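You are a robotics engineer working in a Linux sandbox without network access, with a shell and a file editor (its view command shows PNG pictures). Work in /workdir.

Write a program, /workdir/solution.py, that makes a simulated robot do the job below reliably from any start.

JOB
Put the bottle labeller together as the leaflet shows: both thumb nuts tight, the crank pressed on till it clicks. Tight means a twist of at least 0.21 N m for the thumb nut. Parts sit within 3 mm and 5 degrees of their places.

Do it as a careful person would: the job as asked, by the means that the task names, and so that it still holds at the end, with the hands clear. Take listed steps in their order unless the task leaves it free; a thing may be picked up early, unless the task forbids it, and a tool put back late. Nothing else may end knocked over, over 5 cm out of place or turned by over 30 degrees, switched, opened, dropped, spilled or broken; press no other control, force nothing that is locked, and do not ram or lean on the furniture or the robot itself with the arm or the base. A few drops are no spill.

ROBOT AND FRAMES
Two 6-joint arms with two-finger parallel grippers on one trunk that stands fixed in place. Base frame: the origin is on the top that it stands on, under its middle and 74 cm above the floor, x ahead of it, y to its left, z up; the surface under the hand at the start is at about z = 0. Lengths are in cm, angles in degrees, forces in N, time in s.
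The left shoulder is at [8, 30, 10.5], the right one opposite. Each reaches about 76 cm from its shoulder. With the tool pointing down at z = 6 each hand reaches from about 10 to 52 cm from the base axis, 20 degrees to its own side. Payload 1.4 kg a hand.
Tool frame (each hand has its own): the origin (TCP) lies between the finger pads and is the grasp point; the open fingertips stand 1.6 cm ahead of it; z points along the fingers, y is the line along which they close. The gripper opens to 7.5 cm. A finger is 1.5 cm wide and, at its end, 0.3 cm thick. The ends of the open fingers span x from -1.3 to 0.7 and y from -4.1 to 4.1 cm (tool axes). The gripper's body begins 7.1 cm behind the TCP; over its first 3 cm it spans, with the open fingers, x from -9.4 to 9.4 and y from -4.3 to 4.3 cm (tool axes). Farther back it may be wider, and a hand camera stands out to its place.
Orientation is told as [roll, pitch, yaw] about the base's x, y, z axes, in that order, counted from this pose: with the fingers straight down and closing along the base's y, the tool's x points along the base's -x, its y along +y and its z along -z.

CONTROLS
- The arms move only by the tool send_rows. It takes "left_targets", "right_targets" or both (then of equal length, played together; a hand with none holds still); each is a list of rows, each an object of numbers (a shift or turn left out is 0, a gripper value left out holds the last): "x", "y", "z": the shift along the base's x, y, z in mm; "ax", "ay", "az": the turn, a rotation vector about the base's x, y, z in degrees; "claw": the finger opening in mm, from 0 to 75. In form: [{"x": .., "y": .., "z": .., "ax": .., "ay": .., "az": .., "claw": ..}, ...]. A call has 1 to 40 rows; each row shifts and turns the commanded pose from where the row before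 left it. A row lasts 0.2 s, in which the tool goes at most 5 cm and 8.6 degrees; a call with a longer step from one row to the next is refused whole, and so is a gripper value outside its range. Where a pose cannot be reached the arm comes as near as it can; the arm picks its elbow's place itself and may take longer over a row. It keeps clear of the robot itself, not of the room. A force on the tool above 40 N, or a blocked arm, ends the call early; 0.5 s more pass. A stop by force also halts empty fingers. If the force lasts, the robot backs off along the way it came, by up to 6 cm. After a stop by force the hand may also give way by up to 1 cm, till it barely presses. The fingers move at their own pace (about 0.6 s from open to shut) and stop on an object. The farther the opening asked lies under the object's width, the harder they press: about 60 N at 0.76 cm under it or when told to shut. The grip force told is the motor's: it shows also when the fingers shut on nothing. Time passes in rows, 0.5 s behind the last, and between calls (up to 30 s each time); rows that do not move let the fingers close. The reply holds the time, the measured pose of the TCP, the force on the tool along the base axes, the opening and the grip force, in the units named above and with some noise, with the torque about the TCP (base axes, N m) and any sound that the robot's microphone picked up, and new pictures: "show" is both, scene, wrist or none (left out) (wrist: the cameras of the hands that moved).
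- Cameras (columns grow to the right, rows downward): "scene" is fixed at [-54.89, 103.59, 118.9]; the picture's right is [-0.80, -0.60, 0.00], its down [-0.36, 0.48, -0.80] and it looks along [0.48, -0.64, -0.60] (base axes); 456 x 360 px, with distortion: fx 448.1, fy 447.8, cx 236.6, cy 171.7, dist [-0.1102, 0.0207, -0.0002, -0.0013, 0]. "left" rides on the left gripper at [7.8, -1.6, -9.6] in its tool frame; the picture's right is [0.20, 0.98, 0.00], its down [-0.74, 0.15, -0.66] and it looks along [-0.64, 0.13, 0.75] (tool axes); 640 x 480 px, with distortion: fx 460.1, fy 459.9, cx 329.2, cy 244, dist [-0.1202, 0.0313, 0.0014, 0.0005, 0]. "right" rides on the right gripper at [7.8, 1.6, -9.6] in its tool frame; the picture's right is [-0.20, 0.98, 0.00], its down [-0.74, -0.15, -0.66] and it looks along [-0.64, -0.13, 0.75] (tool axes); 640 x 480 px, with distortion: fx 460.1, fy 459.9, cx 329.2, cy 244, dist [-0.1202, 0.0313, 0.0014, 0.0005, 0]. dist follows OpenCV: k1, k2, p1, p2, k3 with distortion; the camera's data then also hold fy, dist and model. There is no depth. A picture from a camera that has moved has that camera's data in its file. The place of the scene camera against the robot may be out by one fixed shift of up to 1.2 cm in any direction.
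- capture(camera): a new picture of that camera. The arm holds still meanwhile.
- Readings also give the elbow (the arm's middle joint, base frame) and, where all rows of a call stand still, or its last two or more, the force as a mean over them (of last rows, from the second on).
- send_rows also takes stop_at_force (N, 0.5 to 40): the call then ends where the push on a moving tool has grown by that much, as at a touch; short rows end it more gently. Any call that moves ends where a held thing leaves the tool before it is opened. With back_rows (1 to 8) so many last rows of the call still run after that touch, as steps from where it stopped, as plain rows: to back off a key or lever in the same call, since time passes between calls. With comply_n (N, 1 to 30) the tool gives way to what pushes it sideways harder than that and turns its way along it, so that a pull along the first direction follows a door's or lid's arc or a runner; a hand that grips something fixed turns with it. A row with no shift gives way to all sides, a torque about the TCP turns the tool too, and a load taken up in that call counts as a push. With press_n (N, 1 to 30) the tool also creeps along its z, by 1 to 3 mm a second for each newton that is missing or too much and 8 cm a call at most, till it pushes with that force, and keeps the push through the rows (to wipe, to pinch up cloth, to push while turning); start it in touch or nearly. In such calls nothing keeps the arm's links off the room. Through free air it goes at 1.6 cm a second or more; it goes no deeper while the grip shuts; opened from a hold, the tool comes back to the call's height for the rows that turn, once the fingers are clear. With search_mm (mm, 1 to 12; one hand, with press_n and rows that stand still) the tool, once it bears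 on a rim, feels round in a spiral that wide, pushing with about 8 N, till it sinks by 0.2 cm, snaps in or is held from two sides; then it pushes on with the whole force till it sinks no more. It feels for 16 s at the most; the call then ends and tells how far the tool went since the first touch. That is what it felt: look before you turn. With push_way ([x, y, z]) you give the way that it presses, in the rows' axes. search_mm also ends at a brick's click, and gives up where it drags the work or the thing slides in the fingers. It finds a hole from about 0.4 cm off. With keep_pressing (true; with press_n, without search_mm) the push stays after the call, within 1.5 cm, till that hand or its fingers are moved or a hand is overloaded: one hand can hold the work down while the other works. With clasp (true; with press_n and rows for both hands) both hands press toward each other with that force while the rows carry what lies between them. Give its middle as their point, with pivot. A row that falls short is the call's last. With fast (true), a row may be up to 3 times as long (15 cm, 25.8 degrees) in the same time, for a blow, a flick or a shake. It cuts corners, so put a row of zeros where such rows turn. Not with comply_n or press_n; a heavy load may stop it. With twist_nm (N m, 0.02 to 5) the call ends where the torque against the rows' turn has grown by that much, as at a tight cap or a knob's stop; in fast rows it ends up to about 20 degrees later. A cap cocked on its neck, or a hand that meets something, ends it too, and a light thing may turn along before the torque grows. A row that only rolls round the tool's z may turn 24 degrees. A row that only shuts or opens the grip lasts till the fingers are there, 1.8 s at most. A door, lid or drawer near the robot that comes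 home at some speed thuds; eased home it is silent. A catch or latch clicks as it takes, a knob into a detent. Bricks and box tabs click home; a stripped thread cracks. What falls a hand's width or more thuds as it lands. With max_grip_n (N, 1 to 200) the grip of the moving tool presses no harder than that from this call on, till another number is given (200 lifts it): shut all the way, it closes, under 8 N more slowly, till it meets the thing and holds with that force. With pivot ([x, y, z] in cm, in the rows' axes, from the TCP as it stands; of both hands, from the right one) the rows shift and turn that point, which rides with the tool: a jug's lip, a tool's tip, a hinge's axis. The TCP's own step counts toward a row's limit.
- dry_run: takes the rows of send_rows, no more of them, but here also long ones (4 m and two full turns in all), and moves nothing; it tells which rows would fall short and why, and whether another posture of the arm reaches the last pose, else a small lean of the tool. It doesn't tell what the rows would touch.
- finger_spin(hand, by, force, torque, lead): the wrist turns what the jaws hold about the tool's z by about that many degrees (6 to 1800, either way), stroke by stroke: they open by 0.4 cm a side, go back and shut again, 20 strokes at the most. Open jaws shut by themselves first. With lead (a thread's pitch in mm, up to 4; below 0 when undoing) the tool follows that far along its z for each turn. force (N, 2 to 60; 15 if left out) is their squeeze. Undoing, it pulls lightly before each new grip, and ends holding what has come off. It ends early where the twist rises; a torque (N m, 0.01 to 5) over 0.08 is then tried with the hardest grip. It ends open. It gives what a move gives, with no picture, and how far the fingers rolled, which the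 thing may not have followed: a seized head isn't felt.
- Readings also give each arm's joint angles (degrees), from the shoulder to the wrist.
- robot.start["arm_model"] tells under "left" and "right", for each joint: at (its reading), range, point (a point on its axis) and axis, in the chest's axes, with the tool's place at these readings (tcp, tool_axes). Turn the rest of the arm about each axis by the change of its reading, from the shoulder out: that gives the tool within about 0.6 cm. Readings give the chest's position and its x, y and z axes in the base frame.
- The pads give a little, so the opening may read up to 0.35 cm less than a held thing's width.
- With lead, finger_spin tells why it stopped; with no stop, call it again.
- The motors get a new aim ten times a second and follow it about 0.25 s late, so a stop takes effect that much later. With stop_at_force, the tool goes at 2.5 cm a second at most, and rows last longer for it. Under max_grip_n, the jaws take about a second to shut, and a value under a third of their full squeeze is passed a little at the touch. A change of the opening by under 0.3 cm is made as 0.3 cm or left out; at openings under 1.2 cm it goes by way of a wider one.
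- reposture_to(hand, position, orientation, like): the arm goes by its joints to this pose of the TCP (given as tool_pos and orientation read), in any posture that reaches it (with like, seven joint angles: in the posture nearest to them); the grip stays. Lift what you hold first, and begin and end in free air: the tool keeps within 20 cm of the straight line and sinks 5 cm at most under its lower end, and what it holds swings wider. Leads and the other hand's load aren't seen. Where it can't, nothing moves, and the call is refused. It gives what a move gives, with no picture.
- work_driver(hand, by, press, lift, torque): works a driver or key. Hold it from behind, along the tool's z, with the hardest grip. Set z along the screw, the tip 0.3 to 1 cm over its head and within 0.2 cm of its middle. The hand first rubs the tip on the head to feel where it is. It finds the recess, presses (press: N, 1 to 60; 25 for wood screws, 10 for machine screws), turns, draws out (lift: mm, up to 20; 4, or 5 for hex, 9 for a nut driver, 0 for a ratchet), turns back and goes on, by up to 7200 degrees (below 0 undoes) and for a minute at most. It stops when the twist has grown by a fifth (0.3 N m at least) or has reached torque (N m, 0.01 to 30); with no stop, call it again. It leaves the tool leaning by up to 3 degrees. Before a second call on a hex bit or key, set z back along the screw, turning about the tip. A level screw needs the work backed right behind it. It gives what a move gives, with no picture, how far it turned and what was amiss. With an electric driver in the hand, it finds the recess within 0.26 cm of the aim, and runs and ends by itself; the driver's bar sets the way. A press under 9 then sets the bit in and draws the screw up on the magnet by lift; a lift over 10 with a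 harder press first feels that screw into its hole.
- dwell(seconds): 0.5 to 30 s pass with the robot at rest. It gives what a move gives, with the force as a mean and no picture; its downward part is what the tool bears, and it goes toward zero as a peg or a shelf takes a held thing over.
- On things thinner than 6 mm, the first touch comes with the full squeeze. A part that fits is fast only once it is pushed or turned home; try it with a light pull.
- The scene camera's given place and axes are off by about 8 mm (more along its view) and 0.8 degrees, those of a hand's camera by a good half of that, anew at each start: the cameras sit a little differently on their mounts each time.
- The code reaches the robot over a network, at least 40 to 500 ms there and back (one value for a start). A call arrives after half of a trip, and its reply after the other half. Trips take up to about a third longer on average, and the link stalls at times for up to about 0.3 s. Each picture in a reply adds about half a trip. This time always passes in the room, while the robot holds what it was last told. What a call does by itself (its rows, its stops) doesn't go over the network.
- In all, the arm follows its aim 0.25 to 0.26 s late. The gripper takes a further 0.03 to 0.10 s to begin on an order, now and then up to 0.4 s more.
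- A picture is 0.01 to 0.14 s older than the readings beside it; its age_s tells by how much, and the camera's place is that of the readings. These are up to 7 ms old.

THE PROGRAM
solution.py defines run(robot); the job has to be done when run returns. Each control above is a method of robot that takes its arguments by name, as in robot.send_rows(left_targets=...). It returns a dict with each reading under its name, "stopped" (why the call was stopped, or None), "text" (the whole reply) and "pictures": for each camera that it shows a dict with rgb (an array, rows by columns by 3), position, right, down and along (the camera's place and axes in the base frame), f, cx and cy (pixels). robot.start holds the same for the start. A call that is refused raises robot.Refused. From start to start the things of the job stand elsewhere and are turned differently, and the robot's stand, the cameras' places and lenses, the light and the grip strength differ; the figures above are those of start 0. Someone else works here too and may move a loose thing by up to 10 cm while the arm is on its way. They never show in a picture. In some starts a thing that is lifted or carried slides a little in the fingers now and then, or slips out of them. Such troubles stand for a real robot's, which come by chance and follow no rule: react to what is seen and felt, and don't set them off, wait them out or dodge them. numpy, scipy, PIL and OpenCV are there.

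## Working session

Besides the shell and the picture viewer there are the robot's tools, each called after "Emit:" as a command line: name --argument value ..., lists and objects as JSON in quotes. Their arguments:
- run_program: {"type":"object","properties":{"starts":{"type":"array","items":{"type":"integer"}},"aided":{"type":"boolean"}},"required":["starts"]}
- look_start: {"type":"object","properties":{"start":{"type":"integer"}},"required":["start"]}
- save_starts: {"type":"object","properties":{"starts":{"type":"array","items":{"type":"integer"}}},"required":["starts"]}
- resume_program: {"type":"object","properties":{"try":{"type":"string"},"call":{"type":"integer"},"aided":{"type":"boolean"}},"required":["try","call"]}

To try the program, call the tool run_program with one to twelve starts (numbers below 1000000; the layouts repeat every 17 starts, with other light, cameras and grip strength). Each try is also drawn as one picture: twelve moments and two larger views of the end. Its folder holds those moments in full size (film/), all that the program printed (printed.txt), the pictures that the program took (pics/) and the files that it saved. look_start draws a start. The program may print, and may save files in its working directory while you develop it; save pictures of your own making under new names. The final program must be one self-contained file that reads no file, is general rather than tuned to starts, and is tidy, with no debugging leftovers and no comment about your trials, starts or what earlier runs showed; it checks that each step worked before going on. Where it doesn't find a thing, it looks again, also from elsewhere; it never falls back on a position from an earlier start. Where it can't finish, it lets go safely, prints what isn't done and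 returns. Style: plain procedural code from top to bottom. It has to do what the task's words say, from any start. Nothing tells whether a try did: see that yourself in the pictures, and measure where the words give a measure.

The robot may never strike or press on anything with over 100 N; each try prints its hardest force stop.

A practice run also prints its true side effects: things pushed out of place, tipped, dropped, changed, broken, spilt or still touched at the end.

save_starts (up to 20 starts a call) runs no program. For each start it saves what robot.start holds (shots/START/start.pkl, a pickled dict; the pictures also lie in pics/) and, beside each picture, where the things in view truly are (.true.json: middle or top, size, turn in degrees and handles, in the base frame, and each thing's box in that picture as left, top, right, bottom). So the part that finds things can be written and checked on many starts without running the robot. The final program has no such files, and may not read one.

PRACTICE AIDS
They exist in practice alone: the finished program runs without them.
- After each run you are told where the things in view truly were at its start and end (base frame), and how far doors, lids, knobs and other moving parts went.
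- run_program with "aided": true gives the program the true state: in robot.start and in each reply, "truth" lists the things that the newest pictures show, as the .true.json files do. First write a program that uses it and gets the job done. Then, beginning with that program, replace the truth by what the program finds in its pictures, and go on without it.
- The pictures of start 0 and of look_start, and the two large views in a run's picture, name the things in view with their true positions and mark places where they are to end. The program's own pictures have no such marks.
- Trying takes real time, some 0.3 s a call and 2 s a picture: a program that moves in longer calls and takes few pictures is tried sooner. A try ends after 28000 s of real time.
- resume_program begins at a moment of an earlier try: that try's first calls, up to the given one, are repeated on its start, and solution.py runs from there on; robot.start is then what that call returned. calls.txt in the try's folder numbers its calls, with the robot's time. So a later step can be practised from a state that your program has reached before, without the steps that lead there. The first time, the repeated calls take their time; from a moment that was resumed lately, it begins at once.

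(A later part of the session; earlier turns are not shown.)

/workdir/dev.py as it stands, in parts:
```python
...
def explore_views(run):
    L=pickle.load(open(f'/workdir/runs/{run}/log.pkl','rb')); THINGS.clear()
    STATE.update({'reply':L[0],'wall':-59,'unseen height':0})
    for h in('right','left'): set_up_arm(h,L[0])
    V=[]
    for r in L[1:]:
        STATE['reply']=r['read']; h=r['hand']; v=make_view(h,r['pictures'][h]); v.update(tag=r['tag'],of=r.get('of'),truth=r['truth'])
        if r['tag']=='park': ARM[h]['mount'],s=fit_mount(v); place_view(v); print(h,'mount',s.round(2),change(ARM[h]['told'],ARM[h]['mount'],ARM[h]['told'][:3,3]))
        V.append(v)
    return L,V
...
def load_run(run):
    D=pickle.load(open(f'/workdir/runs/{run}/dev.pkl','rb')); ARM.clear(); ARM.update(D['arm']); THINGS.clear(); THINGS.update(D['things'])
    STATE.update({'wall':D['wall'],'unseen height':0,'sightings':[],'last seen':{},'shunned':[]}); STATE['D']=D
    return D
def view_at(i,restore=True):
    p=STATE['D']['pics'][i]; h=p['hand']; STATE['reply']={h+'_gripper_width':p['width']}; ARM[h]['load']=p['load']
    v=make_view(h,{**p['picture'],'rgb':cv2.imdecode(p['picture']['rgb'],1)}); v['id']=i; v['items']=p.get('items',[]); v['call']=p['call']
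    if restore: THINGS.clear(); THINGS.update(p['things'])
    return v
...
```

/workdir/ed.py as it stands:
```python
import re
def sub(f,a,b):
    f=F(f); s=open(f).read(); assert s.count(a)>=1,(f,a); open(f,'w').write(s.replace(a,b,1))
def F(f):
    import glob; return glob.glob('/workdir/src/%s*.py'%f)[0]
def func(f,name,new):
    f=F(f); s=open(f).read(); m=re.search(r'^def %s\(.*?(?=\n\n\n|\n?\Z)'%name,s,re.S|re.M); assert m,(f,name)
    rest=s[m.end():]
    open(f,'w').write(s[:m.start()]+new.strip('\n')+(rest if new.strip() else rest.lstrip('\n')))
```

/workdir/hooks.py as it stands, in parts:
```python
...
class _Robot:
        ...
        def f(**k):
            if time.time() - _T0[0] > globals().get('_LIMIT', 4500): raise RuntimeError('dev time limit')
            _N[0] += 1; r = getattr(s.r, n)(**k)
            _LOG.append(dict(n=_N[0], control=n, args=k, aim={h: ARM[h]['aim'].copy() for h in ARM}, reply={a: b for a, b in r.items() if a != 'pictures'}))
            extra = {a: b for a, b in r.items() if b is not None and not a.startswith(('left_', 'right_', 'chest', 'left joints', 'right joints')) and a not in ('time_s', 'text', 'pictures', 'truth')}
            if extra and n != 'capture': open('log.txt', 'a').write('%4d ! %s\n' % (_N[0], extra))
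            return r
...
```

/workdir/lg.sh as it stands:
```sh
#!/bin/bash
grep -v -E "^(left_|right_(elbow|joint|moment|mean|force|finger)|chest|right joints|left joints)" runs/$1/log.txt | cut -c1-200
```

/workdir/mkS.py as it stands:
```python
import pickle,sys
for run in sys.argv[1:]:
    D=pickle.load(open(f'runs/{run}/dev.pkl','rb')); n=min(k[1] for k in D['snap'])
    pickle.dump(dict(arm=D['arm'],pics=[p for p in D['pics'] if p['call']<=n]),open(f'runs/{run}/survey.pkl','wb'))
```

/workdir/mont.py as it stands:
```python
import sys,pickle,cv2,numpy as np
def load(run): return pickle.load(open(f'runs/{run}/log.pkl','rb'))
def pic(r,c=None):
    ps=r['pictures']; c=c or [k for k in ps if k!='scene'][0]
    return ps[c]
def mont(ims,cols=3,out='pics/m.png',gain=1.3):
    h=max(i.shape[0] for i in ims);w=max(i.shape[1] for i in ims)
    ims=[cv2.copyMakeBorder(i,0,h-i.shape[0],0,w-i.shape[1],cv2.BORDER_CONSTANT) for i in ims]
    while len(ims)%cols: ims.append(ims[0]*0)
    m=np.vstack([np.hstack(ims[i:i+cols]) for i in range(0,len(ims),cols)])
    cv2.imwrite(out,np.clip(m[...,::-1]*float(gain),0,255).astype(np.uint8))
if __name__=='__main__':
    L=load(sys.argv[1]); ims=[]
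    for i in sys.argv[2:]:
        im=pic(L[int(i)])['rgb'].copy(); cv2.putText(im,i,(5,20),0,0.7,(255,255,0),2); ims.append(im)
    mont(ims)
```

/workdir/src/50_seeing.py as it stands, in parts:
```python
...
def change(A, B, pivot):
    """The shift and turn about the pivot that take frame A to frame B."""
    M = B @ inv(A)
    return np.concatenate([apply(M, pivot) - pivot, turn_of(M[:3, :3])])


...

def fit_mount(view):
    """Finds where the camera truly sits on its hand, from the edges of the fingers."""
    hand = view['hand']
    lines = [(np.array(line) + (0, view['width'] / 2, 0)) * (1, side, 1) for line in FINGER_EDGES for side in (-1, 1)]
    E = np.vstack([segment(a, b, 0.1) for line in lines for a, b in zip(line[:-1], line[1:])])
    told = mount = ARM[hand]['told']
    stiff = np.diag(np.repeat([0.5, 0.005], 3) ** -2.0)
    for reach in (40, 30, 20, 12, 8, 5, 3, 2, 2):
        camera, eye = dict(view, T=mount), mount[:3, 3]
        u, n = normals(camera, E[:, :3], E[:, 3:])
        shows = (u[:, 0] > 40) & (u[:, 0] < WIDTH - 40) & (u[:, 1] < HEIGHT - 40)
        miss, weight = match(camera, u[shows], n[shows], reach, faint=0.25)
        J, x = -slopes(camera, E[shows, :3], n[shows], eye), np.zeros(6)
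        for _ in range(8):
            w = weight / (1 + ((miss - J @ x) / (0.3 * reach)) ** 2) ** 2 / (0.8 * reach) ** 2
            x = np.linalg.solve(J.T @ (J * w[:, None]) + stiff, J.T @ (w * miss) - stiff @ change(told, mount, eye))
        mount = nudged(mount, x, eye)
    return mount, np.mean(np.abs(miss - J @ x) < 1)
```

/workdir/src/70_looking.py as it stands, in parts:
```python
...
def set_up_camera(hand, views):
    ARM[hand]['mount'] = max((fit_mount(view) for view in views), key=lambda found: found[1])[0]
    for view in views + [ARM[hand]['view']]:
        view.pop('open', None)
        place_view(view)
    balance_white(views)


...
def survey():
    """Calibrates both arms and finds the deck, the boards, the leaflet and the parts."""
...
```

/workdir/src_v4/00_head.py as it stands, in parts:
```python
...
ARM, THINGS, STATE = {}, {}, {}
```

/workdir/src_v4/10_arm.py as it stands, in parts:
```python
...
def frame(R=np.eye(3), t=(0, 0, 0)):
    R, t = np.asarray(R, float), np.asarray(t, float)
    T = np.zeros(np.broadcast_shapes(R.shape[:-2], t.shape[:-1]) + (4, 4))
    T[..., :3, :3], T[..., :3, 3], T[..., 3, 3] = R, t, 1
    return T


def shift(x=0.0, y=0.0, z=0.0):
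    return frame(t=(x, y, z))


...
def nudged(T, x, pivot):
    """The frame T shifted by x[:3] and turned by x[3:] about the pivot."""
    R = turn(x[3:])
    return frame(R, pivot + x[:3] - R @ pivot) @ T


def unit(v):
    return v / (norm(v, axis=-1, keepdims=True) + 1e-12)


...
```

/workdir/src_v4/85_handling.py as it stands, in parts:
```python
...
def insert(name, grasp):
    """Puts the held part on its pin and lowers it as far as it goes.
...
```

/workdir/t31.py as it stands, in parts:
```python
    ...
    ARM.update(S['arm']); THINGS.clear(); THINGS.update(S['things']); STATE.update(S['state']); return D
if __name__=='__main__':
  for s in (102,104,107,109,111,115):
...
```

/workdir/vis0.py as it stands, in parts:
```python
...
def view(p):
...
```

```bash
cd /workdir && ./lg.sh 017_start309 | awk '$1>420 && $1<720' | grep -v -E " (over|follow) |stops so far': '1, the hardest at 40 N'}$" | cut -c1-190
```

```text
 421    967 turn  ran=True went=[0.4 -0.7 -0.1 -0.2 0.1 -1.8] moment=[0.18 -0.32 0.54] force=[-2.20 -2.80 0.20] width=2.84
 423    972 turn  ran=True went=[-3.0 1.4 5.6 0.5 0.1 -81.8] moment=[0.01 0.01 0.00] force=[0.20 0.40 -0.10] width=4.35
 432    995 pinned thumb nut 1 free=0.64 score=0.63 off=[0.01 -0.03 0.00]
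 432    995 locate thumb nut 1 score=0.63 moved=[-0.1 0.0 -0.3 0.0 -0.0 0.0] pic88
 432    995 check thumb nut 1 beside=0.01 over=-0.03 lean=0.01
 432    995 mount guide roller 1 real=759.82
 438   1010 locate guide roller 1 score=0.69 moved=[-2.4 -1.1 0.5 -1.3 0.4 -0.4] pic91
 438   1010 check guide roller 1 beside=15.11 over=-1.43 lean=45.15
 438   1010 plan guide roller 1 hand=right final=True costs=[0.44 2.14 0.63] tilts=[15.15 30.00] at=[33.90 -29.06 2.72]
 443   1018 approach guide roller 1 score=0.72 moved=[1.8 0.7 -1.5 0.1 0.1 -0.1] pic94
 450   1027 closed guide roller 1 width=2.06 off=[-0.04 0.00 -0.12] force=52.10
 456   1045 load guide roller 1 share=0.53 count=68 all=[0.53 0.40 0.44 0.38 0.46 0.54 0.38 0.34] moved=[-0.6 0.1 -0.0 0.0 -0.6 0.0] pic95
 456   1045 deck deck share=0.63 count=348 moved=[1.9 -0.9 -0.2 -0.2 0.2 0.2] pic95
 459   1047 load guide roller 1 share=0.59 count=70 all=[0.46 0.43 0.49 0.41 0.48 0.59 0.36 0.36] moved=[-4.4 -0.0 -3.0 -0.1 -6.3 -0.1] pic96
 459   1047 deck deck share=0.61 count=363 moved=[1.7 -1.1 -0.3 -0.2 0.1 0.2] pic96
 464   1053 lower  height=6.63 sag=0.29 miss=[-0.4 0.0 -66.3 -0.0 0.1 0.1] force=[0.30 0.70 2.20]
 465   1054 lower  height=6.64 sag=0.60 miss=[-1.7 0.5 -66.4 0.1 0.9 -0.0] force=[-1.30 0.60 4.40]
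 466   1058 wiggle  radius=0.25 went=[4.6 -0.3 0.2 -0.8 -0.9 -0.3] force=[-0.70 1.30 2.60]
 467   1059 lower  height=6.64 sag=0.88 miss=[-6.4 0.9 -66.4 0.9 2.1 0.1] force=[-1.10 0.80 4.60]
 467   1059 hop guide roller 1 lead=-0.05 hop=[0.01 -0.05 0.00] height=0.34
 477   1069 lower  height=6.73 sag=0.13 miss=[0.2 -0.5 -67.3 -0.4 0.1 0.0] force=[0.80 -0.10 0.70]
 478   1070 lower  height=6.63 sag=0.33 miss=[-0.3 -0.9 -66.3 -0.5 0.2 0.1] force=[0.40 0.70 2.60]
 479   1071 lower  height=6.64 sag=0.64 miss=[-1.2 -0.8 -66.4 -0.5 0.7 -0.0] force=[-0.30 0.30 4.00]
 480   1075 wiggle  radius=0.25 went=[3.6 -0.8 0.2 -0.8 -0.8 -0.2] force=[1.50 1.50 2.60]
 481   1076 lower  height=6.65 sag=0.93 miss=[-5.3 0.2 -66.5 0.4 1.7 0.2] force=[-0.80 1.50 6.50]
 481   1076 hop guide roller 1 lead=-0.05 hop=[0.05 -0.23 0.00] height=0.35
 490   1085 lower  height=6.80 sag=0.02 miss=[0.4 0.1 -68.0 -0.2 -0.0 0.1] force=[0.60 1.00 0.40]
 491   1086 lower  height=6.66 sag=0.18 miss=[0.1 -1.1 -66.6 -0.5 0.1 -0.1] force=[-0.60 0.20 1.40]
 492   1087 lower  height=6.65 sag=0.47 miss=[-0.5 -0.8 -66.5 -0.5 0.4 -0.0] force=[0.80 1.60 3.00]
 493   1088 lower  height=6.66 sag=0.77 miss=[-2.2 -0.2 -66.6 -0.4 1.0 -0.0] force=[-0.80 1.10 3.20]
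 494   1089 lower  height=6.62 sag=1.03 miss=[-4.1 0.4 -66.2 -0.3 1.8 -0.1] force=[-1.50 1.50 4.00]
 495   1093 wiggle  radius=0.25 went=[1.6 0.6 0.2 -0.2 -0.3 0.2] force=[0.50 1.40 3.50]
 496   1094 lower  height=6.44 sag=1.14 miss=[-6.7 1.0 -64.4 0.1 2.7 -0.3] force=[1.60 -0.10 2.90]
 497   1095 lower  height=6.01 sag=1.01 miss=[-6.7 2.3 -60.1 0.1 2.6 -0.2] force=[1.60 -0.70 0.10]
 498   1096 lower  height=5.53 sag=1.13 miss=[-6.9 2.7 -55.3 0.2 2.7 -0.2] force=[1.10 -1.20 0.40]
 499   1098 lower  height=4.92 sag=1.12 miss=[-7.8 2.6 -49.2 0.4 2.7 -0.0] force=[2.70 -1.30 1.90]
 500   1099 lower  height=4.37 sag=1.17 miss=[-8.5 3.4 -43.7 0.4 3.0 0.1] force=[2.40 -1.00 1.30]
 501   1100 lower  height=3.88 sag=1.27 miss=[-9.0 3.7 -38.8 0.5 3.2 0.1] force=[3.60 -1.40 2.10]
 502   1101 lower  height=3.60 sag=1.30 miss=[-9.7 3.7 -36.0 0.5 3.3 0.2] force=[2.50 -1.30 1.50]
 503   1102 lower  height=3.06 sag=1.36 miss=[-10.4 3.9 -30.6 0.3 3.5 0.3] force=[3.90 -0.90 3.10]
 504   1106 wiggle  radius=0.30 went=[-3.3 -4.3 -8.9 -1.1 1.7 -0.9] force=[4.20 -1.00 0.10]
 506   1109 lower  height=2.13 sag=1.03 miss=[-7.6 7.7 -21.3 0.5 2.8 1.6] force=[3.10 -1.40 2.30]
 507   1110 lower  height=2.00 sag=1.20 miss=[-8.2 7.6 -20.0 0.3 3.2 1.5] force=[4.10 -2.00 1.50]
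 508   1111 lower  height=1.67 sag=1.46 miss=[-8.7 7.8 -16.7 0.3 3.7 1.5] force=[3.20 -1.20 2.20]
 509   1116 wiggle  radius=0.45 went=[-1.1 -0.4 -10.7 -0.0 1.7 -0.4] force=[7.30 -0.60 -2.00]
 511   1118 lower  height=0.56 sag=0.96 miss=[-8.3 7.9 -5.6 0.3 3.0 2.0] force=[4.20 -2.10 1.80]
 512   1119 lower  height=0.46 sag=1.16 miss=[-8.4 7.6 -4.6 0.1 3.3 1.9] force=[4.30 -1.70 1.60]
 513   1120 lower  height=0.26 sag=1.26 miss=[-8.4 7.6 -2.6 0.0 3.4 1.9] force=[4.10 -2.30 2.10]
 514   1120 lower  height=0.15 sag=1.44 miss=[-8.7 7.9 -1.5 0.2 3.6 1.8] force=[2.40 -2.80 3.40]
 524   1138 pinned guide roller 1 free=0.32 score=0.24 off=[1.57 0.11 0.00]
 524   1138 locate guide roller 1 score=0.32 moved=[0.6 -0.7 -0.4 0.5 3.4 0.0] pic97
 539   1186 search guide roller 1 score=0.71 at=[31.04 -16.30 1.76]
 545   1202 locate guide roller 1 score=0.59 moved=[0.7 -0.4 0.4 0.5 -0.0 -0.0] pic107
 545   1202 check guide roller 1 beside=2.23 over=0.03 lean=0.00
 545   1202 plan guide roller 1 hand=right final=True costs=[1.08 0.86 0.00] tilts=[0.26 0.26] at=[31.03 -16.20 4.29]
 551   1218 approach guide roller 1 score=0.55 moved=[0.1 -0.4 0.0 -0.1 -0.3 0.0] pic110
 558   1227 closed guide roller 1 width=2.05 off=[0.01 -0.00 -0.01] force=52.00
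 563   1240 load guide roller 1 share=0.60 count=75 all=[0.60 0.35 0.38 0.35 0.32 0.42 0.38 0.35] moved=[-0.7 -0.0 0.2 0.2 -0.5 0.0] pic111
 563   1240 deck deck share=0.59 count=181 moved=[0.5 -1.1 -1.3 -0.2 0.0 0.1] pic111
 566   1242 load guide roller 1 share=0.66 count=74 all=[0.66 0.45 0.40 0.35 0.32 0.35 0.38 0.32] moved=[-0.4 -0.1 0.5 0.3 -0.7 0.0] pic112
 566   1242 deck deck share=0.58 count=174 moved=[0.6 -1.2 -1.4 -0.2 0.0 0.1] pic112
 573   1249 lower  height=6.06 sag=-0.00 miss=[-0.2 -0.6 -60.6 -0.2 -0.1 0.1] force=[-0.50 0.40 0.50]
 574   1250 lower  height=5.77 sag=0.01 miss=[-0.1 -0.6 -57.7 -0.2 -0.0 0.1] force=[0.10 -0.10 1.10]
 575   1251 lower  height=5.22 sag=0.06 miss=[-0.4 -0.8 -52.2 -0.2 0.1 0.1] force=[0.40 -0.20 0.10]
 576   1252 lower  height=4.68 sag=0.12 miss=[-0.5 -0.9 -46.8 -0.3 0.2 0.1] force=[1.10 0.30 0.30]
 577   1254 lower  height=4.05 sag=0.09 miss=[-0.7 -1.3 -40.5 -0.4 0.3 0.1] force=[-0.20 -0.50 0.70]
 578   1255 lower  height=3.50 sag=0.14 miss=[-0.2 -0.1 -35.0 -0.3 0.2 0.2] force=[-0.20 0.50 0.90]
 579   1256 lower  height=2.89 sag=0.13 miss=[-0.5 -0.3 -28.9 -0.2 0.1 0.2] force=[-0.90 0.10 0.80]
 580   1257 lower  height=2.23 sag=0.06 miss=[-0.8 -0.7 -22.3 -0.2 0.1 0.2] force=[0.20 -0.10 1.40]
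 581   1258 lower  height=1.70 sag=0.13 miss=[-0.6 -0.8 -17.0 -0.2 0.1 -0.1] force=[0.50 1.70 0.50]
 582   1259 lower  height=1.19 sag=0.22 miss=[-0.7 -0.7 -11.9 -0.2 0.1 0.0] force=[0.10 0.50 1.30]
 583   1260 lower  height=0.59 sag=0.22 miss=[-0.8 -0.9 -5.9 -0.2 0.1 0.0] force=[-0.80 0.20 0.40]
 584   1261 lower  height=0.34 sag=0.28 miss=[-0.7 -0.9 -3.4 -0.3 0.2 0.0] force=[0.80 -0.70 0.90]
 585   1262 lower  height=0.11 sag=0.35 miss=[-0.7 -1.1 -1.1 -0.3 0.2 -0.1] force=[-1.00 0.30 4.50]
 586   1263 lower  height=0.10 sag=0.64 miss=[-1.0 -0.9 -1.0 -0.4 0.3 0.0] force=[-0.10 0.40 6.30]
 596   1283 pinned guide roller 1 free=0.68 score=0.68 off=[0.12 -0.02 0.00]
 596   1283 locate guide roller 1 score=0.68 moved=[-1.1 0.6 -0.0 -0.1 0.1 -0.0] pic113
 596   1283 check guide roller 1 beside=0.04 over=-0.02 lean=0.03
 596   1283 mount guide roller 2 real=947.77
 603   1310 locate guide roller 2 score=0.30 moved=[0.4 -1.1 3.0 -0.3 -2.3 -0.7] pic116
 617   1340 search guide roller 2 score=0.55 at=[29.30 -17.70 2.48]
 623   1358 pinned guide roller 2 free=0.29 score=0.17 off=[0.69 0.66 0.00]
 623   1358 locate guide roller 2 score=0.29 moved=[0.8 1.5 -0.6 0.3 -1.1 -0.0] pic126
 637   1390 search guide roller 2 score=0.51 at=[33.75 -26.31 2.66]
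 643   1414 locate guide roller 2 score=0.36 moved=[0.5 0.9 0.6 -0.0 -0.6 -0.2] pic136
 643   1414 check guide roller 2 beside=10.45 over=-1.41 lean=89.74
 643   1414 plan guide roller 2 hand=right final=True costs=[2.76 2.57 2.29] tilts=[40.68 52.00] at=[36.33 -26.31 2.74]
 648   1422 approach guide roller 2 score=0.35 moved=[0.2 1.2 0.4 -0.0 -0.1 -0.0] pic139
 655 ! {'stopped': 'stopped in row 2 (right hand): the force on the tool passed its limit at 40 N (the readings are from after the stop); the commanded pose is now the measured one', 'stops 
 655   1430 closed guide roller 2 width=1.99 off=[0.21 -0.00 -0.03] force=52.40
 656   1432 resync right off=[13.0 3.3 27.2 1.5 -4.7 0.7]
 657 ! {'stopped': 'stopped in row 4 (right hand): the held thing left the tool; the commanded pose is now the measured one', 'stops so far': '1, the hardest at 40 N', 'stopped in row 4 (rig
 657   1434 trouble  text=the right hand was stopped on its way | stopped in row 4 (right hand): the held thing left the tool; the commanded pose is now the measured one
 661   1440 mount guide roller 2 real=1026.20
 678   1479 search guide roller 2 score=0.44 at=[52.03 -17.74 0.01]
 700   1540 again deck share=0.59 moved=[-13.4 -4.4 0.1 0.0 0.0 -6.3]
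 700   1540 locate guide roller 2 score=0.29 moved=[2.2 -0.5 1.3 1.4 -2.1 -1.4] pic147
 706   1555 locate guide roller 2 score=0.32 moved=[4.0 0.9 1.0 6.4 -5.6 -2.2] pic157
```

```bash
cd /workdir && cat sh.py; python sh.py 017_start315 1 47 55 69 94 118 cols=3 allthings=True; python - <<'EOF'
from dev import *
for s in (307,308,309,310,311,312,314,315,316,317):
    D=load_run('017_start%d'%s)
    for h in ARM:
        a=ARM[h]; print(s,h[0],'mount',(change(a['told'],a['mount'],a['told'][:3,3])*[10,10,10,57.3,57.3,57.3]).round(1),'tool',(a['fix'][12:]*[10,10,10,57.3,57.3,57.3]).round(1))
EOF
```

```text
from dev import *
import sys
a=sys.argv[2:]; k=dict(x.split('=') for x in a if '=' in x); ids=[]
for x in a:
    if '=' not in x: ids+=list(range(int(x.split('-')[0]),int(x.split('-')[-1])+1))
show(sys.argv[1],ids,**{n:eval(v) for n,v in k.items()})
307 r mount [ 2.5 -1.8 -0.8  0.   0.3  0.1] tool [-0.8 -0.1 -0.9  0.3 -0.2  0.1]
307 l mount [ 2.1  3.  -1.3 -0.3  0.3  0.1] tool [-0.4 -0.2 -1.1 -0.1 -0.3  0.1]
308 r mount [-1.7 -5.   7.3 -0.2 -0.1  0.2] tool [-1.   0.5 -0.7  0.  -0.3  0. ]
308 l mount [-3.   2.1  1.8  0.3  0.2 -0.2] tool [-0.1 -0.3 -1.3  0.1 -0.4 -0. ]
309 r mount [ 3.   4.1 -3.3 -0.3  0.4  0.1] tool [-0.7 -0.2 -1.3 -0.2 -0.1  0. ]
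309 l mount [ 6.1  0.  -5.5  0.2  0.2 -0.1] tool [-0.7 -0.3 -1.2  0.2 -0.4  0.1]
310 r mount [ 0.4 -2.8  6.9 -0.3  0.2  0.2] tool [-1.2  0.2 -0.8  0.  -0.2 -0. ]
310 l mount [-6.   1.8  7.7 -0.4  0.1  0.1] tool [-0.  -0.1 -0.9  0.1 -0.3 -0. ]
311 r mount [-10.2  -4.7   4.3   0.1   0.4  -0. ] tool [-1.1 -0.2 -0.9 -0.  -0.3 -0. ]
311 l mount [-6.4  2.7 12.4  0.3  0.3 -0.1] tool [-0.   0.2 -1.1  0.2 -0.5  0.1]
312 r mount [ 0.1  1.4 -1.6  0.3  0.  -0.2] tool [-0.7  0.  -0.7  0.2 -0.4 -0.1]
312 l mount [-3.   2.   6.4  0.1 -0.   0. ] tool [-0.9  0.5 -1.3  0.3 -0.5 -0.1]
314 r mount [ 3.9  4.1 -2.5  0.1  0.2 -0. ] tool [-0.6  0.5 -0.9 -0.3 -0.7 -0.1]
314 l mount [-8.8 -3.2  3.  -0.2 -0.2  0.1] tool [-0.8  0.1 -0.9 -0.1 -0.5 -0.1]
315 r mount [-0.7 -0.7  4.5  0.1  0.1 -0.1] tool [-1.2 -0.2 -1.2 -0.1 -0.4 -0. ]
315 l mount [-0.9  2.7  2.1  0.1 -0.2 -0.1] tool [-2.9  2.6  1.4 -0.4 -0.2 -0.3]
316 r mount [-3.4 -7.2  5.6  0.   0.1  0.1] tool [-1.   0.1 -1.1  0.3 -0.5  0. ]
316 l mount [ 1.3 -4.2 -0.9  0.   0.2 -0. ] tool [-0.3 -0.2 -1.   0.1 -0.3 -0. ]
317 r mount [ 3.2 -0.6  3.8 -0.1  0.1  0.1] tool [-1.1  0.1 -0.5  0.  -0.3  0.1]
317 l mount [-1.3  1.7  2.3  0.2  0.3 -0.1] tool [-0.6  0.7 -1.6  0.2 -0.3 -0.1]
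```

View /workdir/pics/m.png

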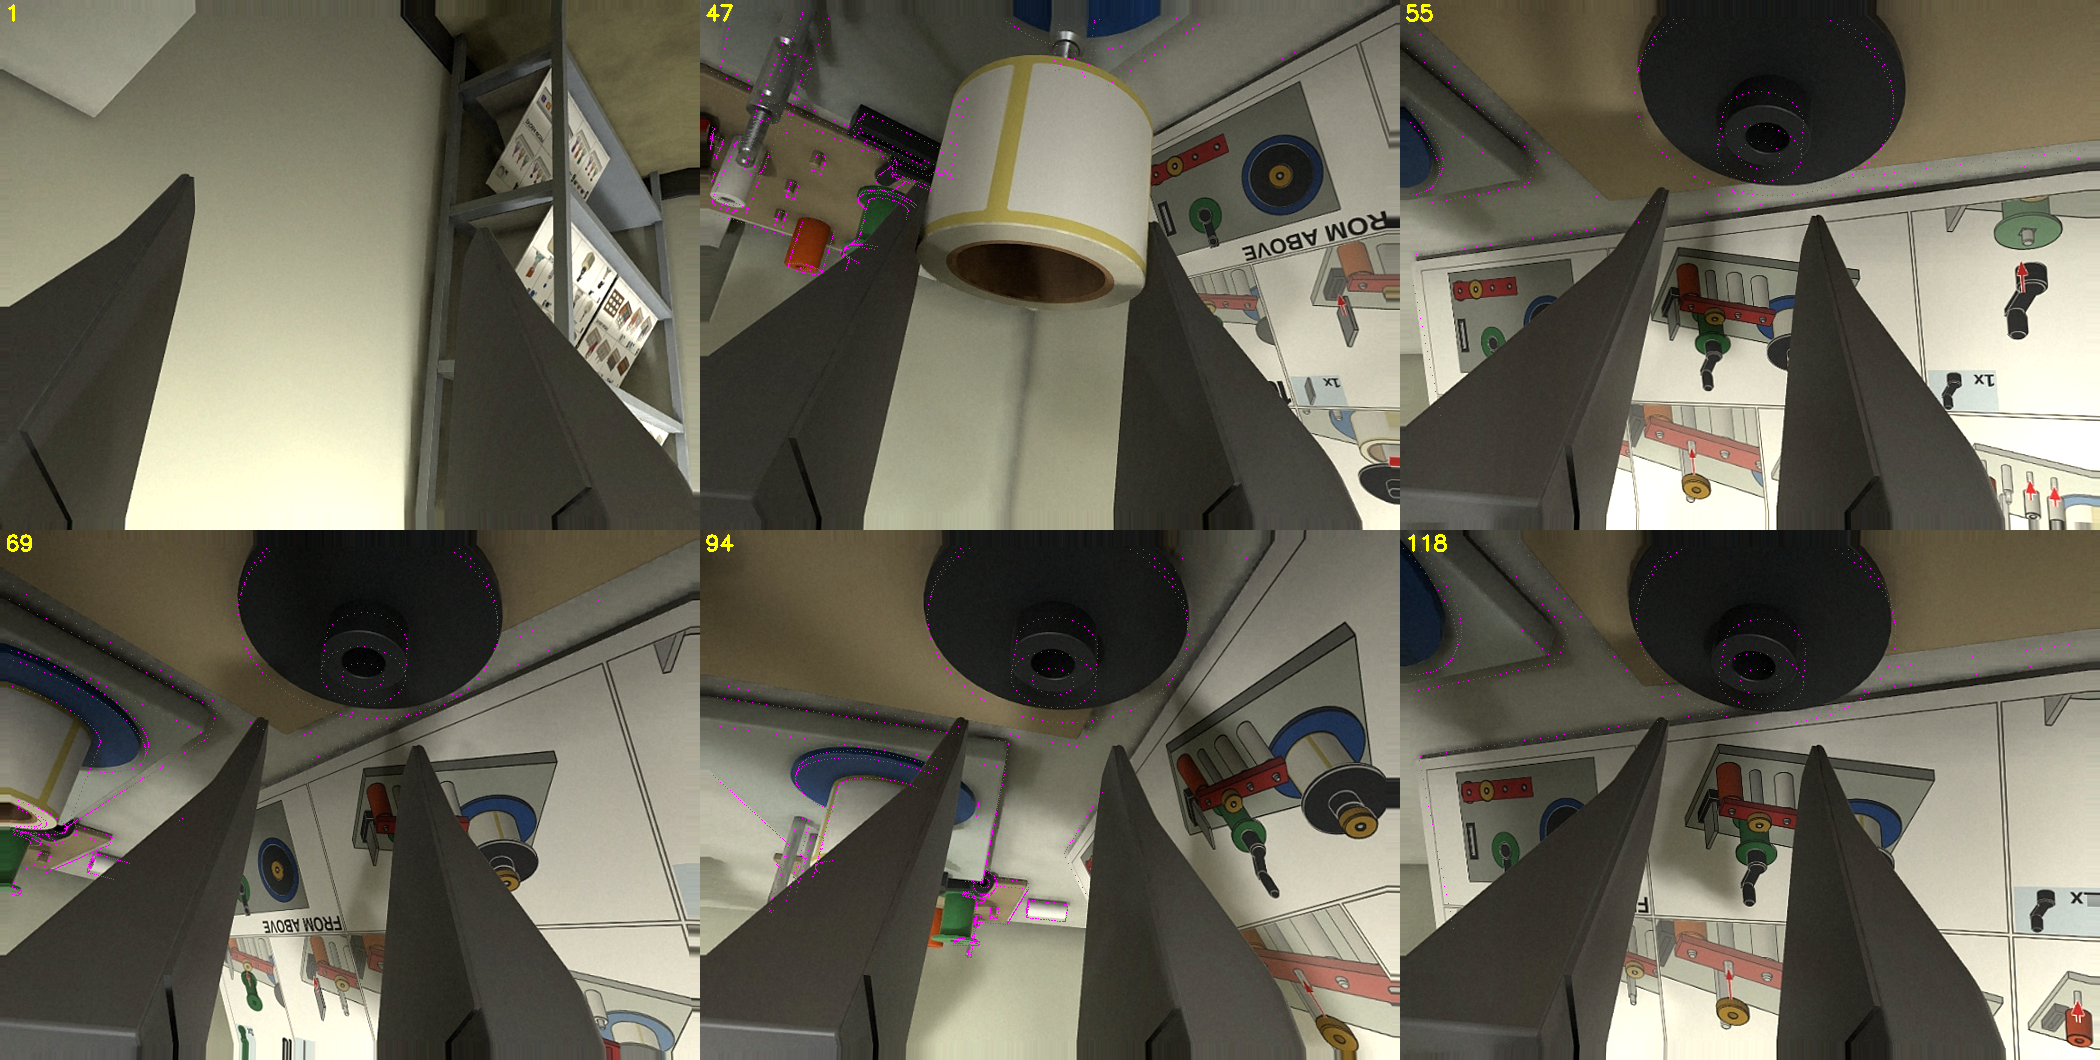

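```bash
cd /workdir && python mkS.py 017_start307 017_start308 017_start309 017_start310 017_start311 017_start312 017_start314 017_start315 017_start316 017_start317; cat > t33.py <<'EOF'
from dev import *
import sys
def sviews(run):
    S=pickle.load(open(f'runs/{run}/survey.pkl','rb')); ARM.clear(); ARM.update(S['arm']); STATE['D']=S; THINGS.clear()
    STATE.update({'wall':-58.5,'unseen height':0,'sightings':[],'last seen':{},'shunned':[]})
    return {h:[view_at(i,False) for i,p in enumerate(S['pics']) if p['hand']==h and i>1] for h in ARM}
if __name__=='__main__':
  for run,h in (('017_start315','left'),('017_start315','right'),('017_start311','left')):
    V=sviews(run); a=ARM[h]; print(run,h)
    for v in V[h]:
        m,s=fit_mount(v); print(v['id'],'%.2f'%s,(change(a['told'],m,a['told'][:3,3])*[10,10,10,57.3,57.3,57.3]).round(1), v['width'])
EOF
python t33.py
```

```text
017_start315 left
16 0.60 [ 0.8  1.5 -0.5 -0.   0.  -0. ] 7.5
17 0.65 [-0.8  2.6  1.8  0.1  0.  -0.1] 7.5
18 0.67 [-1.   2.7  2.5 -0.  -0.  -0. ] 7.5
19 0.59 [ 1.5  1.2 -1.6 -0.   0.  -0. ] 7.5
20 0.62 [-1.1  2.8  2.6 -0.  -0.  -0. ] 7.5
21 0.63 [-0.8  2.6  1.9  0.   0.  -0.1] 7.5
22 0.64 [ 0.   2.   0.6  0.   0.  -0.1] 7.5
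23 0.92 [-7.   6.7 11.8 -0.1  0.1  0. ] 7.5
24 0.67 [-0.5  2.3  1.6 -0.   0.  -0.1] 7.5
25 0.66 [-0.9  2.7  2.   0.   0.  -0. ] 7.5
26 0.67 [-2.   3.5  4.2 -0.1 -0.   0. ] 7.5
017_start315 right
2 0.90 [-0.6 -0.6  4.5  0.1  0.1 -0.1] 7.5
3 0.90 [-0.8 -0.8  4.4 -0.   0.2 -0.1] 7.5
4 0.88 [-0.7 -0.6  4.8  0.1  0.1 -0.1] 7.5
5 0.91 [-0.8 -0.5  4.8  0.1  0.1 -0. ] 7.5
6 0.92 [-0.6 -0.6  4.6  0.1  0.1 -0.1] 7.5
7 0.88 [-0.7 -0.6  4.6  0.1  0.1 -0.1] 7.5
8 0.85 [-0.7 -0.5  4.5  0.1  0.1 -0. ] 7.5
9 0.94 [-0.7 -0.7  4.5  0.1  0.1 -0.1] 7.5
10 0.90 [-0.6 -0.8  4.5  0.1  0.1 -0.1] 7.5
11 0.83 [-0.7 -0.8  4.4  0.1  0.1 -0.2] 7.5
12 0.94 [-0.7 -0.8  4.6  0.1  0.1 -0.1] 7.5
13 0.89 [-0.7 -0.6  4.8  0.1  0.1 -0.1] 7.5
14 0.92 [-0.6 -0.6  4.5  0.2  0.1 -0.1] 7.5
15 0.87 [-0.6 -0.6  4.4  0.2  0.1 -0.1] 7.5
017_start311 left
16 0.93 [-6.5  2.6 12.7  0.3  0.3 -0.2] 7.51
17 0.89 [-6.4  2.7 12.7  0.3  0.2 -0.2] 7.51
18 0.92 [-6.4  2.7 12.6  0.3  0.3 -0.2] 7.51
19 0.89 [-6.4  2.6 12.4  0.3  0.3 -0.2] 7.51
20 0.91 [-6.4  2.7 12.6  0.3  0.3 -0.1] 7.51
21 0.93 [-6.4  2.6 12.5  0.3  0.3 -0.2] 7.51
22 0.84 [-6.2  2.7 12.4  0.3  0.2 -0.1] 7.51
23 0.88 [-6.4  2.5 12.5  0.3  0.3 -0.2] 7.51
24 0.94 [-6.2  2.9 12.3  0.3  0.3 -0. ] 7.51
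25 0.98 [-6.4  2.7 12.4  0.3  0.3 -0.1] 7.51
26 0.88 [-6.3  2.7 12.5  0.3  0.2 -0.2] 7.51
```

```bash
cd /workdir && cat > /tmp/e.py <<'EOF'
import sys; sys.path.insert(0,'/workdir')
from ed import *
sub('50','''def fit_mount(view):
    """Finds where the camera truly sits on its hand, from the edges of the fingers."""
    hand = view['hand']
''','''def fit_mount(view, nearer):
    """Finds where the camera truly sits on its hand, from the edges of the fingers, beginning so much nearer to them."""
''')
sub('50','''    told = mount = ARM[hand]['told']
''','''    told = ARM[view['hand']]['told']
    mount = shift(*-nearer * unit(told[:3, 3])) @ told
''')
sub('70','''    ARM[hand]['mount'] = max((fit_mount(view) for view in views), key=lambda found: found[1])[0]
''','''    fits = [fit_mount(view, nearer) for view in views for nearer in (-1.6, -0.8, 0, 0.8, 1.6)]
    ARM[hand]['mount'] = max(fits, key=lambda found: found[1])[0]
''')
EOF
python /tmp/e.py; cat > t34.py <<'EOF'
from t33 import *
import time
rng=np.random.default_rng(0)
for run in sorted(glob.glob('runs/*/survey.pkl'))[int(sys.argv[1])::2]:
    run=run.split('/')[1]; V=sviews(run)
    for h in ARM:
        a=ARM[h]; t=time.time(); fits=[fit_mount(v,n) for v in V[h] for n in (-1.6,-.8,0,.8,1.6)]; best=max(fits,key=lambda f:f[1]); t=time.time()-t
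        good=np.mean([norm(f[0][:3,3]-best[0][:3,3])<.12 for f in fits]); told=a['told']; out=[]
        for _ in range(4):
            a['told']=nudged(best[0],np.r_[unit(rng.normal(size=3))*1.9,rng.normal(size=3)*.003],told[:3,3])
            f2=[fit_mount(v,n) for v in V[h][::2] for n in (-1.6,-.8,0,.8,1.6)]; b2=max(f2,key=lambda f:f[1])
            out.append('%.1f/%.2f'%(10*norm(b2[0][:3,3]-best[0][:3,3]),np.mean([norm(f[0][:3,3]-best[0][:3,3])<.15 for f in f2])))
        a['told']=told
        print(run,h[0],'%.1fs'%t,'%.2f good %.2f'%(best[1],good),(10*(best[0]-told)[:3,3]).round(1),'vs run %.1f'%(10*norm((best[0]-a['mount'])[:3,3])),out)
EOF
python t34.py 0 > /tmp/a & python t34.py 1 > /tmp/b; wait; cat /tmp/a /tmp/b
```

```text
014_start102 r 1.6s 0.96 good 0.94 [-6.2 -2.3  7.1] vs run 0.0 ['0.4/0.11', '17.4/0.00', '8.6/0.00', '17.7/0.00']
014_start102 l 1.3s 0.95 good 1.00 [ 6.  -0.  -4.3] vs run 0.0 ['0.1/0.70', '15.4/0.00', '0.6/0.37', '17.3/0.00']
014_start107 r 1.6s 0.94 good 1.00 [ 2.  -0.2  2.4] vs run 0.3 ['16.2/0.00', '17.6/0.00', '23.6/0.00', '19.6/0.00']
014_start107 l 1.1s 0.96 good 1.00 [ 4.2  1.4 -1.1] vs run 0.0 ['0.1/0.20', '15.7/0.00', '14.0/0.00', '18.9/0.00']
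014_start111 r 1.5s 0.97 good 1.00 [-2.7 -2.1  0.3] vs run 0.0 ['0.2/0.40', '20.3/0.00', '11.1/0.00', '20.7/0.00']
014_start111 l 1.3s 0.96 good 1.00 [ 3.6 -2.  -1.4] vs run 0.0 ['18.5/0.00', '19.4/0.00', '15.9/0.00', '12.9/0.00']
017_start307 r 1.8s 0.92 good 1.00 [ 2.5 -1.8 -0.9] vs run 0.0 ['0.6/0.69', '0.7/0.37', '0.9/0.71', '0.5/0.83']
017_start307 l 1.1s 0.91 good 1.00 [ 2.1  3.  -1.3] vs run 0.0 ['18.3/0.00', '0.3/0.97', '18.0/0.00', '17.7/0.00']
017_start309 r 1.7s 0.96 good 0.99 [ 2.8  3.9 -3.1] vs run 0.3 ['0.4/0.11', '17.8/0.00', '19.6/0.00', '18.3/0.00']
017_start309 l 1.4s 0.98 good 0.98 [ 6.1  0.  -5.5] vs run 0.0 ['0.4/0.57', '17.8/0.00', '17.8/0.00', '0.4/0.20']
017_start311 r 1.8s 0.98 good 0.51 [-10.2  -4.6   4.3] vs run 0.0 ['20.6/0.00', '24.4/0.00', '21.0/0.00', '19.3/0.00']
017_start311 l 1.2s 0.98 good 0.78 [-6.4  2.7 12.4] vs run 0.0 ['19.0/0.00', '19.7/0.00', '10.4/0.00', '0.5/0.23']
017_start314 r 1.6s 0.96 good 0.99 [ 3.9  4.1 -2.5] vs run 0.0 ['0.2/0.11', '21.5/0.00', '14.2/0.00', '14.8/0.00']
017_start314 l 1.3s 0.94 good 0.84 [-9.  -3.1  2.8] vs run 0.3 ['21.9/0.00', '23.3/0.00', '17.2/0.00', '16.1/0.00']
017_start316 r 1.7s 0.94 good 0.79 [-3.4 -7.1  5.9] vs run 0.3 ['20.3/0.00', '10.9/0.00', '0.4/0.17', '19.0/0.00']
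017_start316 l 1.3s 0.93 good 0.98 [ 1.3 -4.2 -0.9] vs run 0.1 ['17.0/0.00', '0.5/0.23', '17.7/0.00', '16.8/0.00']
014_start104 r 1.7s 0.95 good 1.00 [1.  3.2 6.4] vs run 0.0 ['0.2/0.11', '17.1/0.00', '17.5/0.00', '19.4/0.00']
014_start104 l 1.3s 0.96 good 1.00 [ 2.2 -0.5 -1.9] vs run 0.1 ['0.2/0.53', '15.0/0.00', '0.6/0.30', '15.2/0.00']
014_start109 r 1.6s 0.95 good 1.00 [-2.8 -0.1  1.4] vs run 0.0 ['18.0/0.00', '15.8/0.00', '19.5/0.00', '17.8/0.00']
014_start109 l 1.3s 0.93 good 1.00 [-1.4 -0.8  1.8] vs run 0.0 ['0.4/0.13', '22.6/0.00', '17.1/0.00', '19.5/0.00']
014_start115 r 1.6s 0.95 good 0.99 [ 7.1  1.2 -8.1] vs run 0.2 ['0.3/0.63', '19.6/0.00', '7.8/0.00', '19.5/0.00']
014_start115 l 1.3s 0.98 good 0.95 [ 3.9 -5.3  0.7] vs run 0.0 ['16.9/0.00', '19.0/0.00', '18.7/0.00', '0.3/0.03']
017_start308 r 1.8s 0.97 good 0.97 [-1.6 -5.   7.3] vs run 0.0 ['0.3/0.51', '0.5/0.11', '0.5/0.77', '0.4/0.80']
017_start308 l 1.4s 0.98 good 1.00 [-3.   2.1  1.8] vs run 0.0 ['18.0/0.00', '0.3/0.80', '19.8/0.00', '19.6/0.00']
017_start310 r 1.5s 0.94 good 1.00 [ 0.4 -2.9  6.8] vs run 0.1 ['0.2/0.11', '20.7/0.00', '18.3/0.00', '16.9/0.00']
017_start310 l 1.4s 0.97 good 0.91 [-6.   1.8  7.7] vs run 0.0 ['0.5/0.07', '16.7/0.00', '16.8/0.00', '16.4/0.00']
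017_start312 r 1.7s 0.93 good 1.00 [ 0.1  1.4 -1.6] vs run 0.0 ['17.9/0.00', '17.1/0.00', '14.9/0.00', '20.9/0.00']
017_start312 l 1.4s 0.95 good 1.00 [-3.   2.   6.4] vs run 0.0 ['19.7/0.00', '17.4/0.00', '0.3/0.57', '0.2/0.60']
017_start315 r 1.7s 0.95 good 0.99 [-0.7 -0.8  4.6] vs run 0.1 ['11.8/0.00', '16.7/0.00', '18.2/0.00', '19.9/0.00']
017_start315 l 1.2s 0.98 good 0.38 [-7.   6.6 11.8] vs run 12.1 ['15.6/0.00', '22.3/0.00', '14.7/0.00', '16.1/0.00']
017_start317 r 1.7s 0.95 good 0.99 [ 3.2 -0.6  3.8] vs run 0.0 ['18.8/0.00', '0.3/0.09', '0.1/0.26', '19.5/0.00']
017_start317 l 1.3s 0.97 good 1.00 [-1.3  1.7  2.3] vs run 0.0 ['17.7/0.00', '0.5/0.10', '17.0/0.00', '18.4/0.00']
```

```bash
cd /workdir && cat > /tmp/e.py <<'EOF'
import sys; sys.path.insert(0,'/workdir')
from ed import *
sub('50','''def fit_mount(view, nearer):
    """Finds where the camera truly sits on its hand, from the edges of the fingers, beginning so much nearer to them."""
''','''def fit_mount(view, mount):
    """Refines where the camera sits on its hand, on the edges of the fingers. Also returns the share of edges found."""
''')
sub('50','''    mount = shift(*-nearer * unit(told[:3, 3])) @ told
''','')
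sub('70','''    fits = [fit_mount(view, nearer) for view in views for nearer in (-1.6, -0.8, 0, 0.8, 1.6)]
    ARM[hand]['mount'] = max(fits, key=lambda found: found[1])[0]
''','''    starts = ARM[hand]['told'] @ frame(t=0.8 * (np.array(list(np.ndindex(5, 5, 5))) - 2))
    fits = [fit_mount(views[i % len(views)], start) for i, start in enumerate(starts)]
    best = max(fits, key=lambda found: found[1])[0]
    ARM[hand]['mount'] = max((fit_mount(view, best) for view in views), key=lambda found: found[1])[0]
''')
EOF
python /tmp/e.py; cat > t34.py <<'EOF'
from t33 import *
import time
rng=np.random.default_rng(0)
for run in sorted(glob.glob('runs/*/survey.pkl'))[int(sys.argv[1])::2]:
    run=run.split('/')[1]; V=sviews(run)
    for h in ARM:
        a=ARM[h]; a['view']=V[h][0]; old=a['mount']; t=time.time(); set_up_camera(h,V[h]); t=time.time()-t; best=a['mount']; told=a['told']; out=[]
        for _ in range(4):
            a['told']=nudged(best,np.r_[unit(rng.normal(size=3))*1.9,rng.normal(size=3)*.003],told[:3,3]); set_up_camera(h,V[h])
            out.append('%.1f'%(10*norm(a['mount'][:3,3]-best[:3,3])))
        a['told']=told
        print(run,h[0],'%.1fs'%t,(10*(best-told)[:3,3]).round(1),'vs run %.1f'%(10*norm((best-old)[:3,3])),out)
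EOF
python t34.py 0 > /tmp/a & python t34.py 1 > /tmp/b; wait; cat /tmp/a /tmp/b
```

```text
014_start102 r 3.1s [-6.2 -2.3  7.1] vs run 0.0 ['0.4', '0.2', '0.2', '0.6']
014_start102 l 3.7s [ 6.  -0.  -4.3] vs run 0.0 ['0.3', '0.3', '0.5', '0.8']
014_start107 r 3.4s [ 2.  -0.2  2.4] vs run 0.3 ['0.1', '0.4', '0.4', '0.1']
014_start107 l 3.4s [ 4.2  1.4 -1.1] vs run 0.0 ['0.1', '0.3', '0.7', '0.5']
014_start111 r 3.4s [-2.7 -2.1  0.3] vs run 0.0 ['0.2', '0.2', '0.3', '0.4']
014_start111 l 3.4s [ 3.6 -2.  -1.4] vs run 0.0 ['0.4', '0.2', '0.7', '0.1']
017_start307 r 3.3s [ 2.5 -1.8 -0.9] vs run 0.1 ['0.6', '0.6', '0.9', '0.5']
017_start307 l 3.2s [ 2.1  3.  -1.3] vs run 0.0 ['0.3', '0.3', '0.4', '0.4']
017_start309 r 3.0s [ 3.   4.1 -3.3] vs run 0.0 ['0.3', '0.4', '0.3', '0.7']
017_start309 l 2.9s [ 6.1  0.  -5.5] vs run 0.0 ['0.4', '0.4', '0.4', '0.6']
017_start311 r 3.7s [-10.2  -4.6   4.3] vs run 0.0 ['0.3', '0.2', '0.1', '0.2']
017_start311 l 2.7s [-6.4  2.7 12.4] vs run 0.0 ['0.1', '0.1', '0.3', '0.3']
017_start314 r 2.9s [ 3.9  4.1 -2.5] vs run 0.0 ['0.5', '0.6', '0.8', '0.3']
017_start314 l 2.7s [-9.  -3.1  2.8] vs run 0.3 ['0.6', '0.5', '0.5', '0.7']
017_start316 r 2.9s [-3.4 -7.2  5.5] vs run 0.2 ['0.4', '0.4', '0.5', '0.5']
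017_start316 l 2.7s [ 1.3 -4.2 -0.9] vs run 0.1 ['0.3', '0.5', '0.4', '0.1']
014_start104 r 3.2s [1.  3.2 6.4] vs run 0.0 ['0.2', '0.2', '0.3', '0.6']
014_start104 l 3.3s [ 2.2 -0.5 -1.9] vs run 0.1 ['0.3', '0.1', '0.6', '0.6']
014_start109 r 3.8s [-2.8 -0.1  1.4] vs run 0.0 ['0.2', '0.2', '0.4', '0.2']
014_start109 l 3.4s [-1.4 -0.8  1.8] vs run 0.0 ['0.3', '0.4', '0.6', '0.4']
014_start115 r 3.6s [ 7.1  1.2 -8.1] vs run 0.2 ['0.3', '0.1', '0.4', '0.5']
014_start115 l 3.6s [ 3.9 -5.3  0.7] vs run 0.0 ['0.3', '0.2', '0.8', '0.2']
017_start308 r 3.1s [-1.6 -5.   7.3] vs run 0.0 ['0.3', '0.5', '0.5', '0.4']
017_start308 l 2.9s [-3.   2.1  1.8] vs run 0.0 ['0.5', '0.5', '0.4', '0.3']
017_start310 r 3.0s [ 0.5 -2.9  6.8] vs run 0.1 ['0.2', '0.5', '0.3', '0.7']
017_start310 l 3.2s [-6.   1.8  7.7] vs run 0.0 ['0.3', '0.4', '0.3', '0.6']
017_start312 r 3.2s [ 0.1  1.4 -1.6] vs run 0.0 ['0.2', '0.3', '0.3', '0.3']
017_start312 l 2.9s [-3.   2.   6.4] vs run 0.0 ['0.4', '0.2', '0.3', '0.1']
017_start315 r 2.7s [-0.7 -0.8  4.6] vs run 0.1 ['0.3', '0.3', '0.6', '0.5']
017_start315 l 2.6s [-7.   6.6 11.8] vs run 12.1 ['0.4', '0.1', '0.3', '0.5']
017_start317 r 2.8s [ 3.2 -0.6  3.8] vs run 0.0 ['0.3', '0.2', '0.1', '0.5']
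017_start317 l 2.5s [-1.2  1.7  2.3] vs run 0.0 ['0.4', '0.4', '0.5', '0.2']
```

```bash
cd /workdir && for s in 307 308 309 310 311 312 314 315 316 317; do echo $s $(./lg.sh 017_start$s | grep " found " | grep -E "guide|crank|peel|nut" | sed -E 's/.*found //; s/score=//; s/at=//' | tr '\n' ';'); done; python sh.py 017_start309 2-15 cols=4 s=0.7 allthings=True
```

```text
307 thumb nut 1 0.74 [28.55 7.78 1.36];thumb nut 2 0.72 [26.67 16.38 1.46];peel plate 0.62 [41.54 -53.76 3.54];crank 0.65 [37.90 -43.83 1.67];guide roller 1 0.69 [35.90 -32.28 3.43];guide roller 2 0.63 [17.37 -53.58 1.25];
308 thumb nut 1 0.75 [26.04 9.75 1.47];thumb nut 2 0.72 [36.26 25.18 1.61];peel plate 0.71 [39.55 -54.01 3.45];crank 0.68 [33.23 -52.70 1.80];guide roller 1 0.75 [25.87 -55.54 3.31];guide roller 2 0.74 [31.97 -33.99 3.30];
309 thumb nut 1 0.78 [27.95 3.03 1.44];thumb nut 2 0.76 [22.79 4.35 1.48];peel plate 0.66 [42.03 -53.31 3.34];crank 0.59 [32.32 -40.26 1.91];guide roller 1 0.76 [34.14 -28.96 2.67];guide roller 2 0.52 [53.94 -17.98 2.66];for the guide roller 2 | None;for the guide roller 2 | None;for the guide roller 2 | None;for the guide roller 2 | None;
310 thumb nut 1 0.78 [27.64 15.54 1.56];thumb nut 2 0.76 [20.57 7.41 1.53];peel plate 0.62 [41.89 -53.51 3.57];crank 0.58 [45.03 -34.20 1.78];guide roller 1 0.67 [35.19 -59.83 1.15];guide roller 2 0.72 [40.85 -29.12 2.16];for the guide roller 1 | None;for the guide roller 1 | None;for the guide roller 1 | None;for the guide roller 1 | None;
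311 thumb nut 1 0.75 [25.56 22.82 0.83];thumb nut 2 0.74 [39.90 1.50 1.44];peel plate 0.66 [39.36 -59.11 3.49];crank 0.63 [42.57 -51.83 1.72];guide roller 1 0.70 [27.69 -57.62 3.41];guide roller 2 0.69 [27.39 -62.52 3.41];
312 thumb nut 1 0.73 [30.33 6.00 1.39];thumb nut 2 0.68 [20.71 5.25 1.55];peel plate 0.69 [41.21 -53.25 3.59];crank 0.54 [35.58 -52.36 1.90];guide roller 1 0.71 [26.63 -42.09 3.40];guide roller 2 0.69 [48.52 -40.12 2.43];
314 thumb nut 1 0.73 [29.88 11.88 1.32];thumb nut 2 0.66 [27.59 17.01 1.47];peel plate 0.62 [42.36 -53.65 3.39];crank 0.65 [43.62 -41.11 1.77];guide roller 1 0.66 [25.20 -54.87 3.35];guide roller 2 0.71 [36.25 -29.48 2.71];
315 thumb nut 1 0.76 [30.68 7.94 1.42];thumb nut 2 0.70 [27.13 13.29 1.46];peel plate 0.65 [42.93 -53.05 3.47];crank 0.64 [41.01 -30.87 1.40];guide roller 1 0.79 [29.82 -37.93 3.40];guide roller 2 0.63 [51.56 -40.37 1.15];
316 thumb nut 1 0.72 [34.55 0.36 1.05];thumb nut 2 0.68 [25.69 0.48 1.24];peel plate 0.61 [41.84 -53.49 3.48];crank 0.61 [37.35 -50.68 1.85];guide roller 1 0.60 [16.99 -42.43 1.10];guide roller 2 0.72 [28.14 -29.09 2.25];for the thumb nut 2 | None;
317 thumb nut 1 0.75 [28.85 -1.33 1.37];thumb nut 2 0.68 [38.58 6.73 1.35];peel plate 0.74 [37.75 -56.96 3.50];crank 0.38 [35.12 -32.45 2.05];guide roller 1 0.73 [29.57 -52.58 3.37];guide roller 2 0.68 [46.51 -56.01 1.21];
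```

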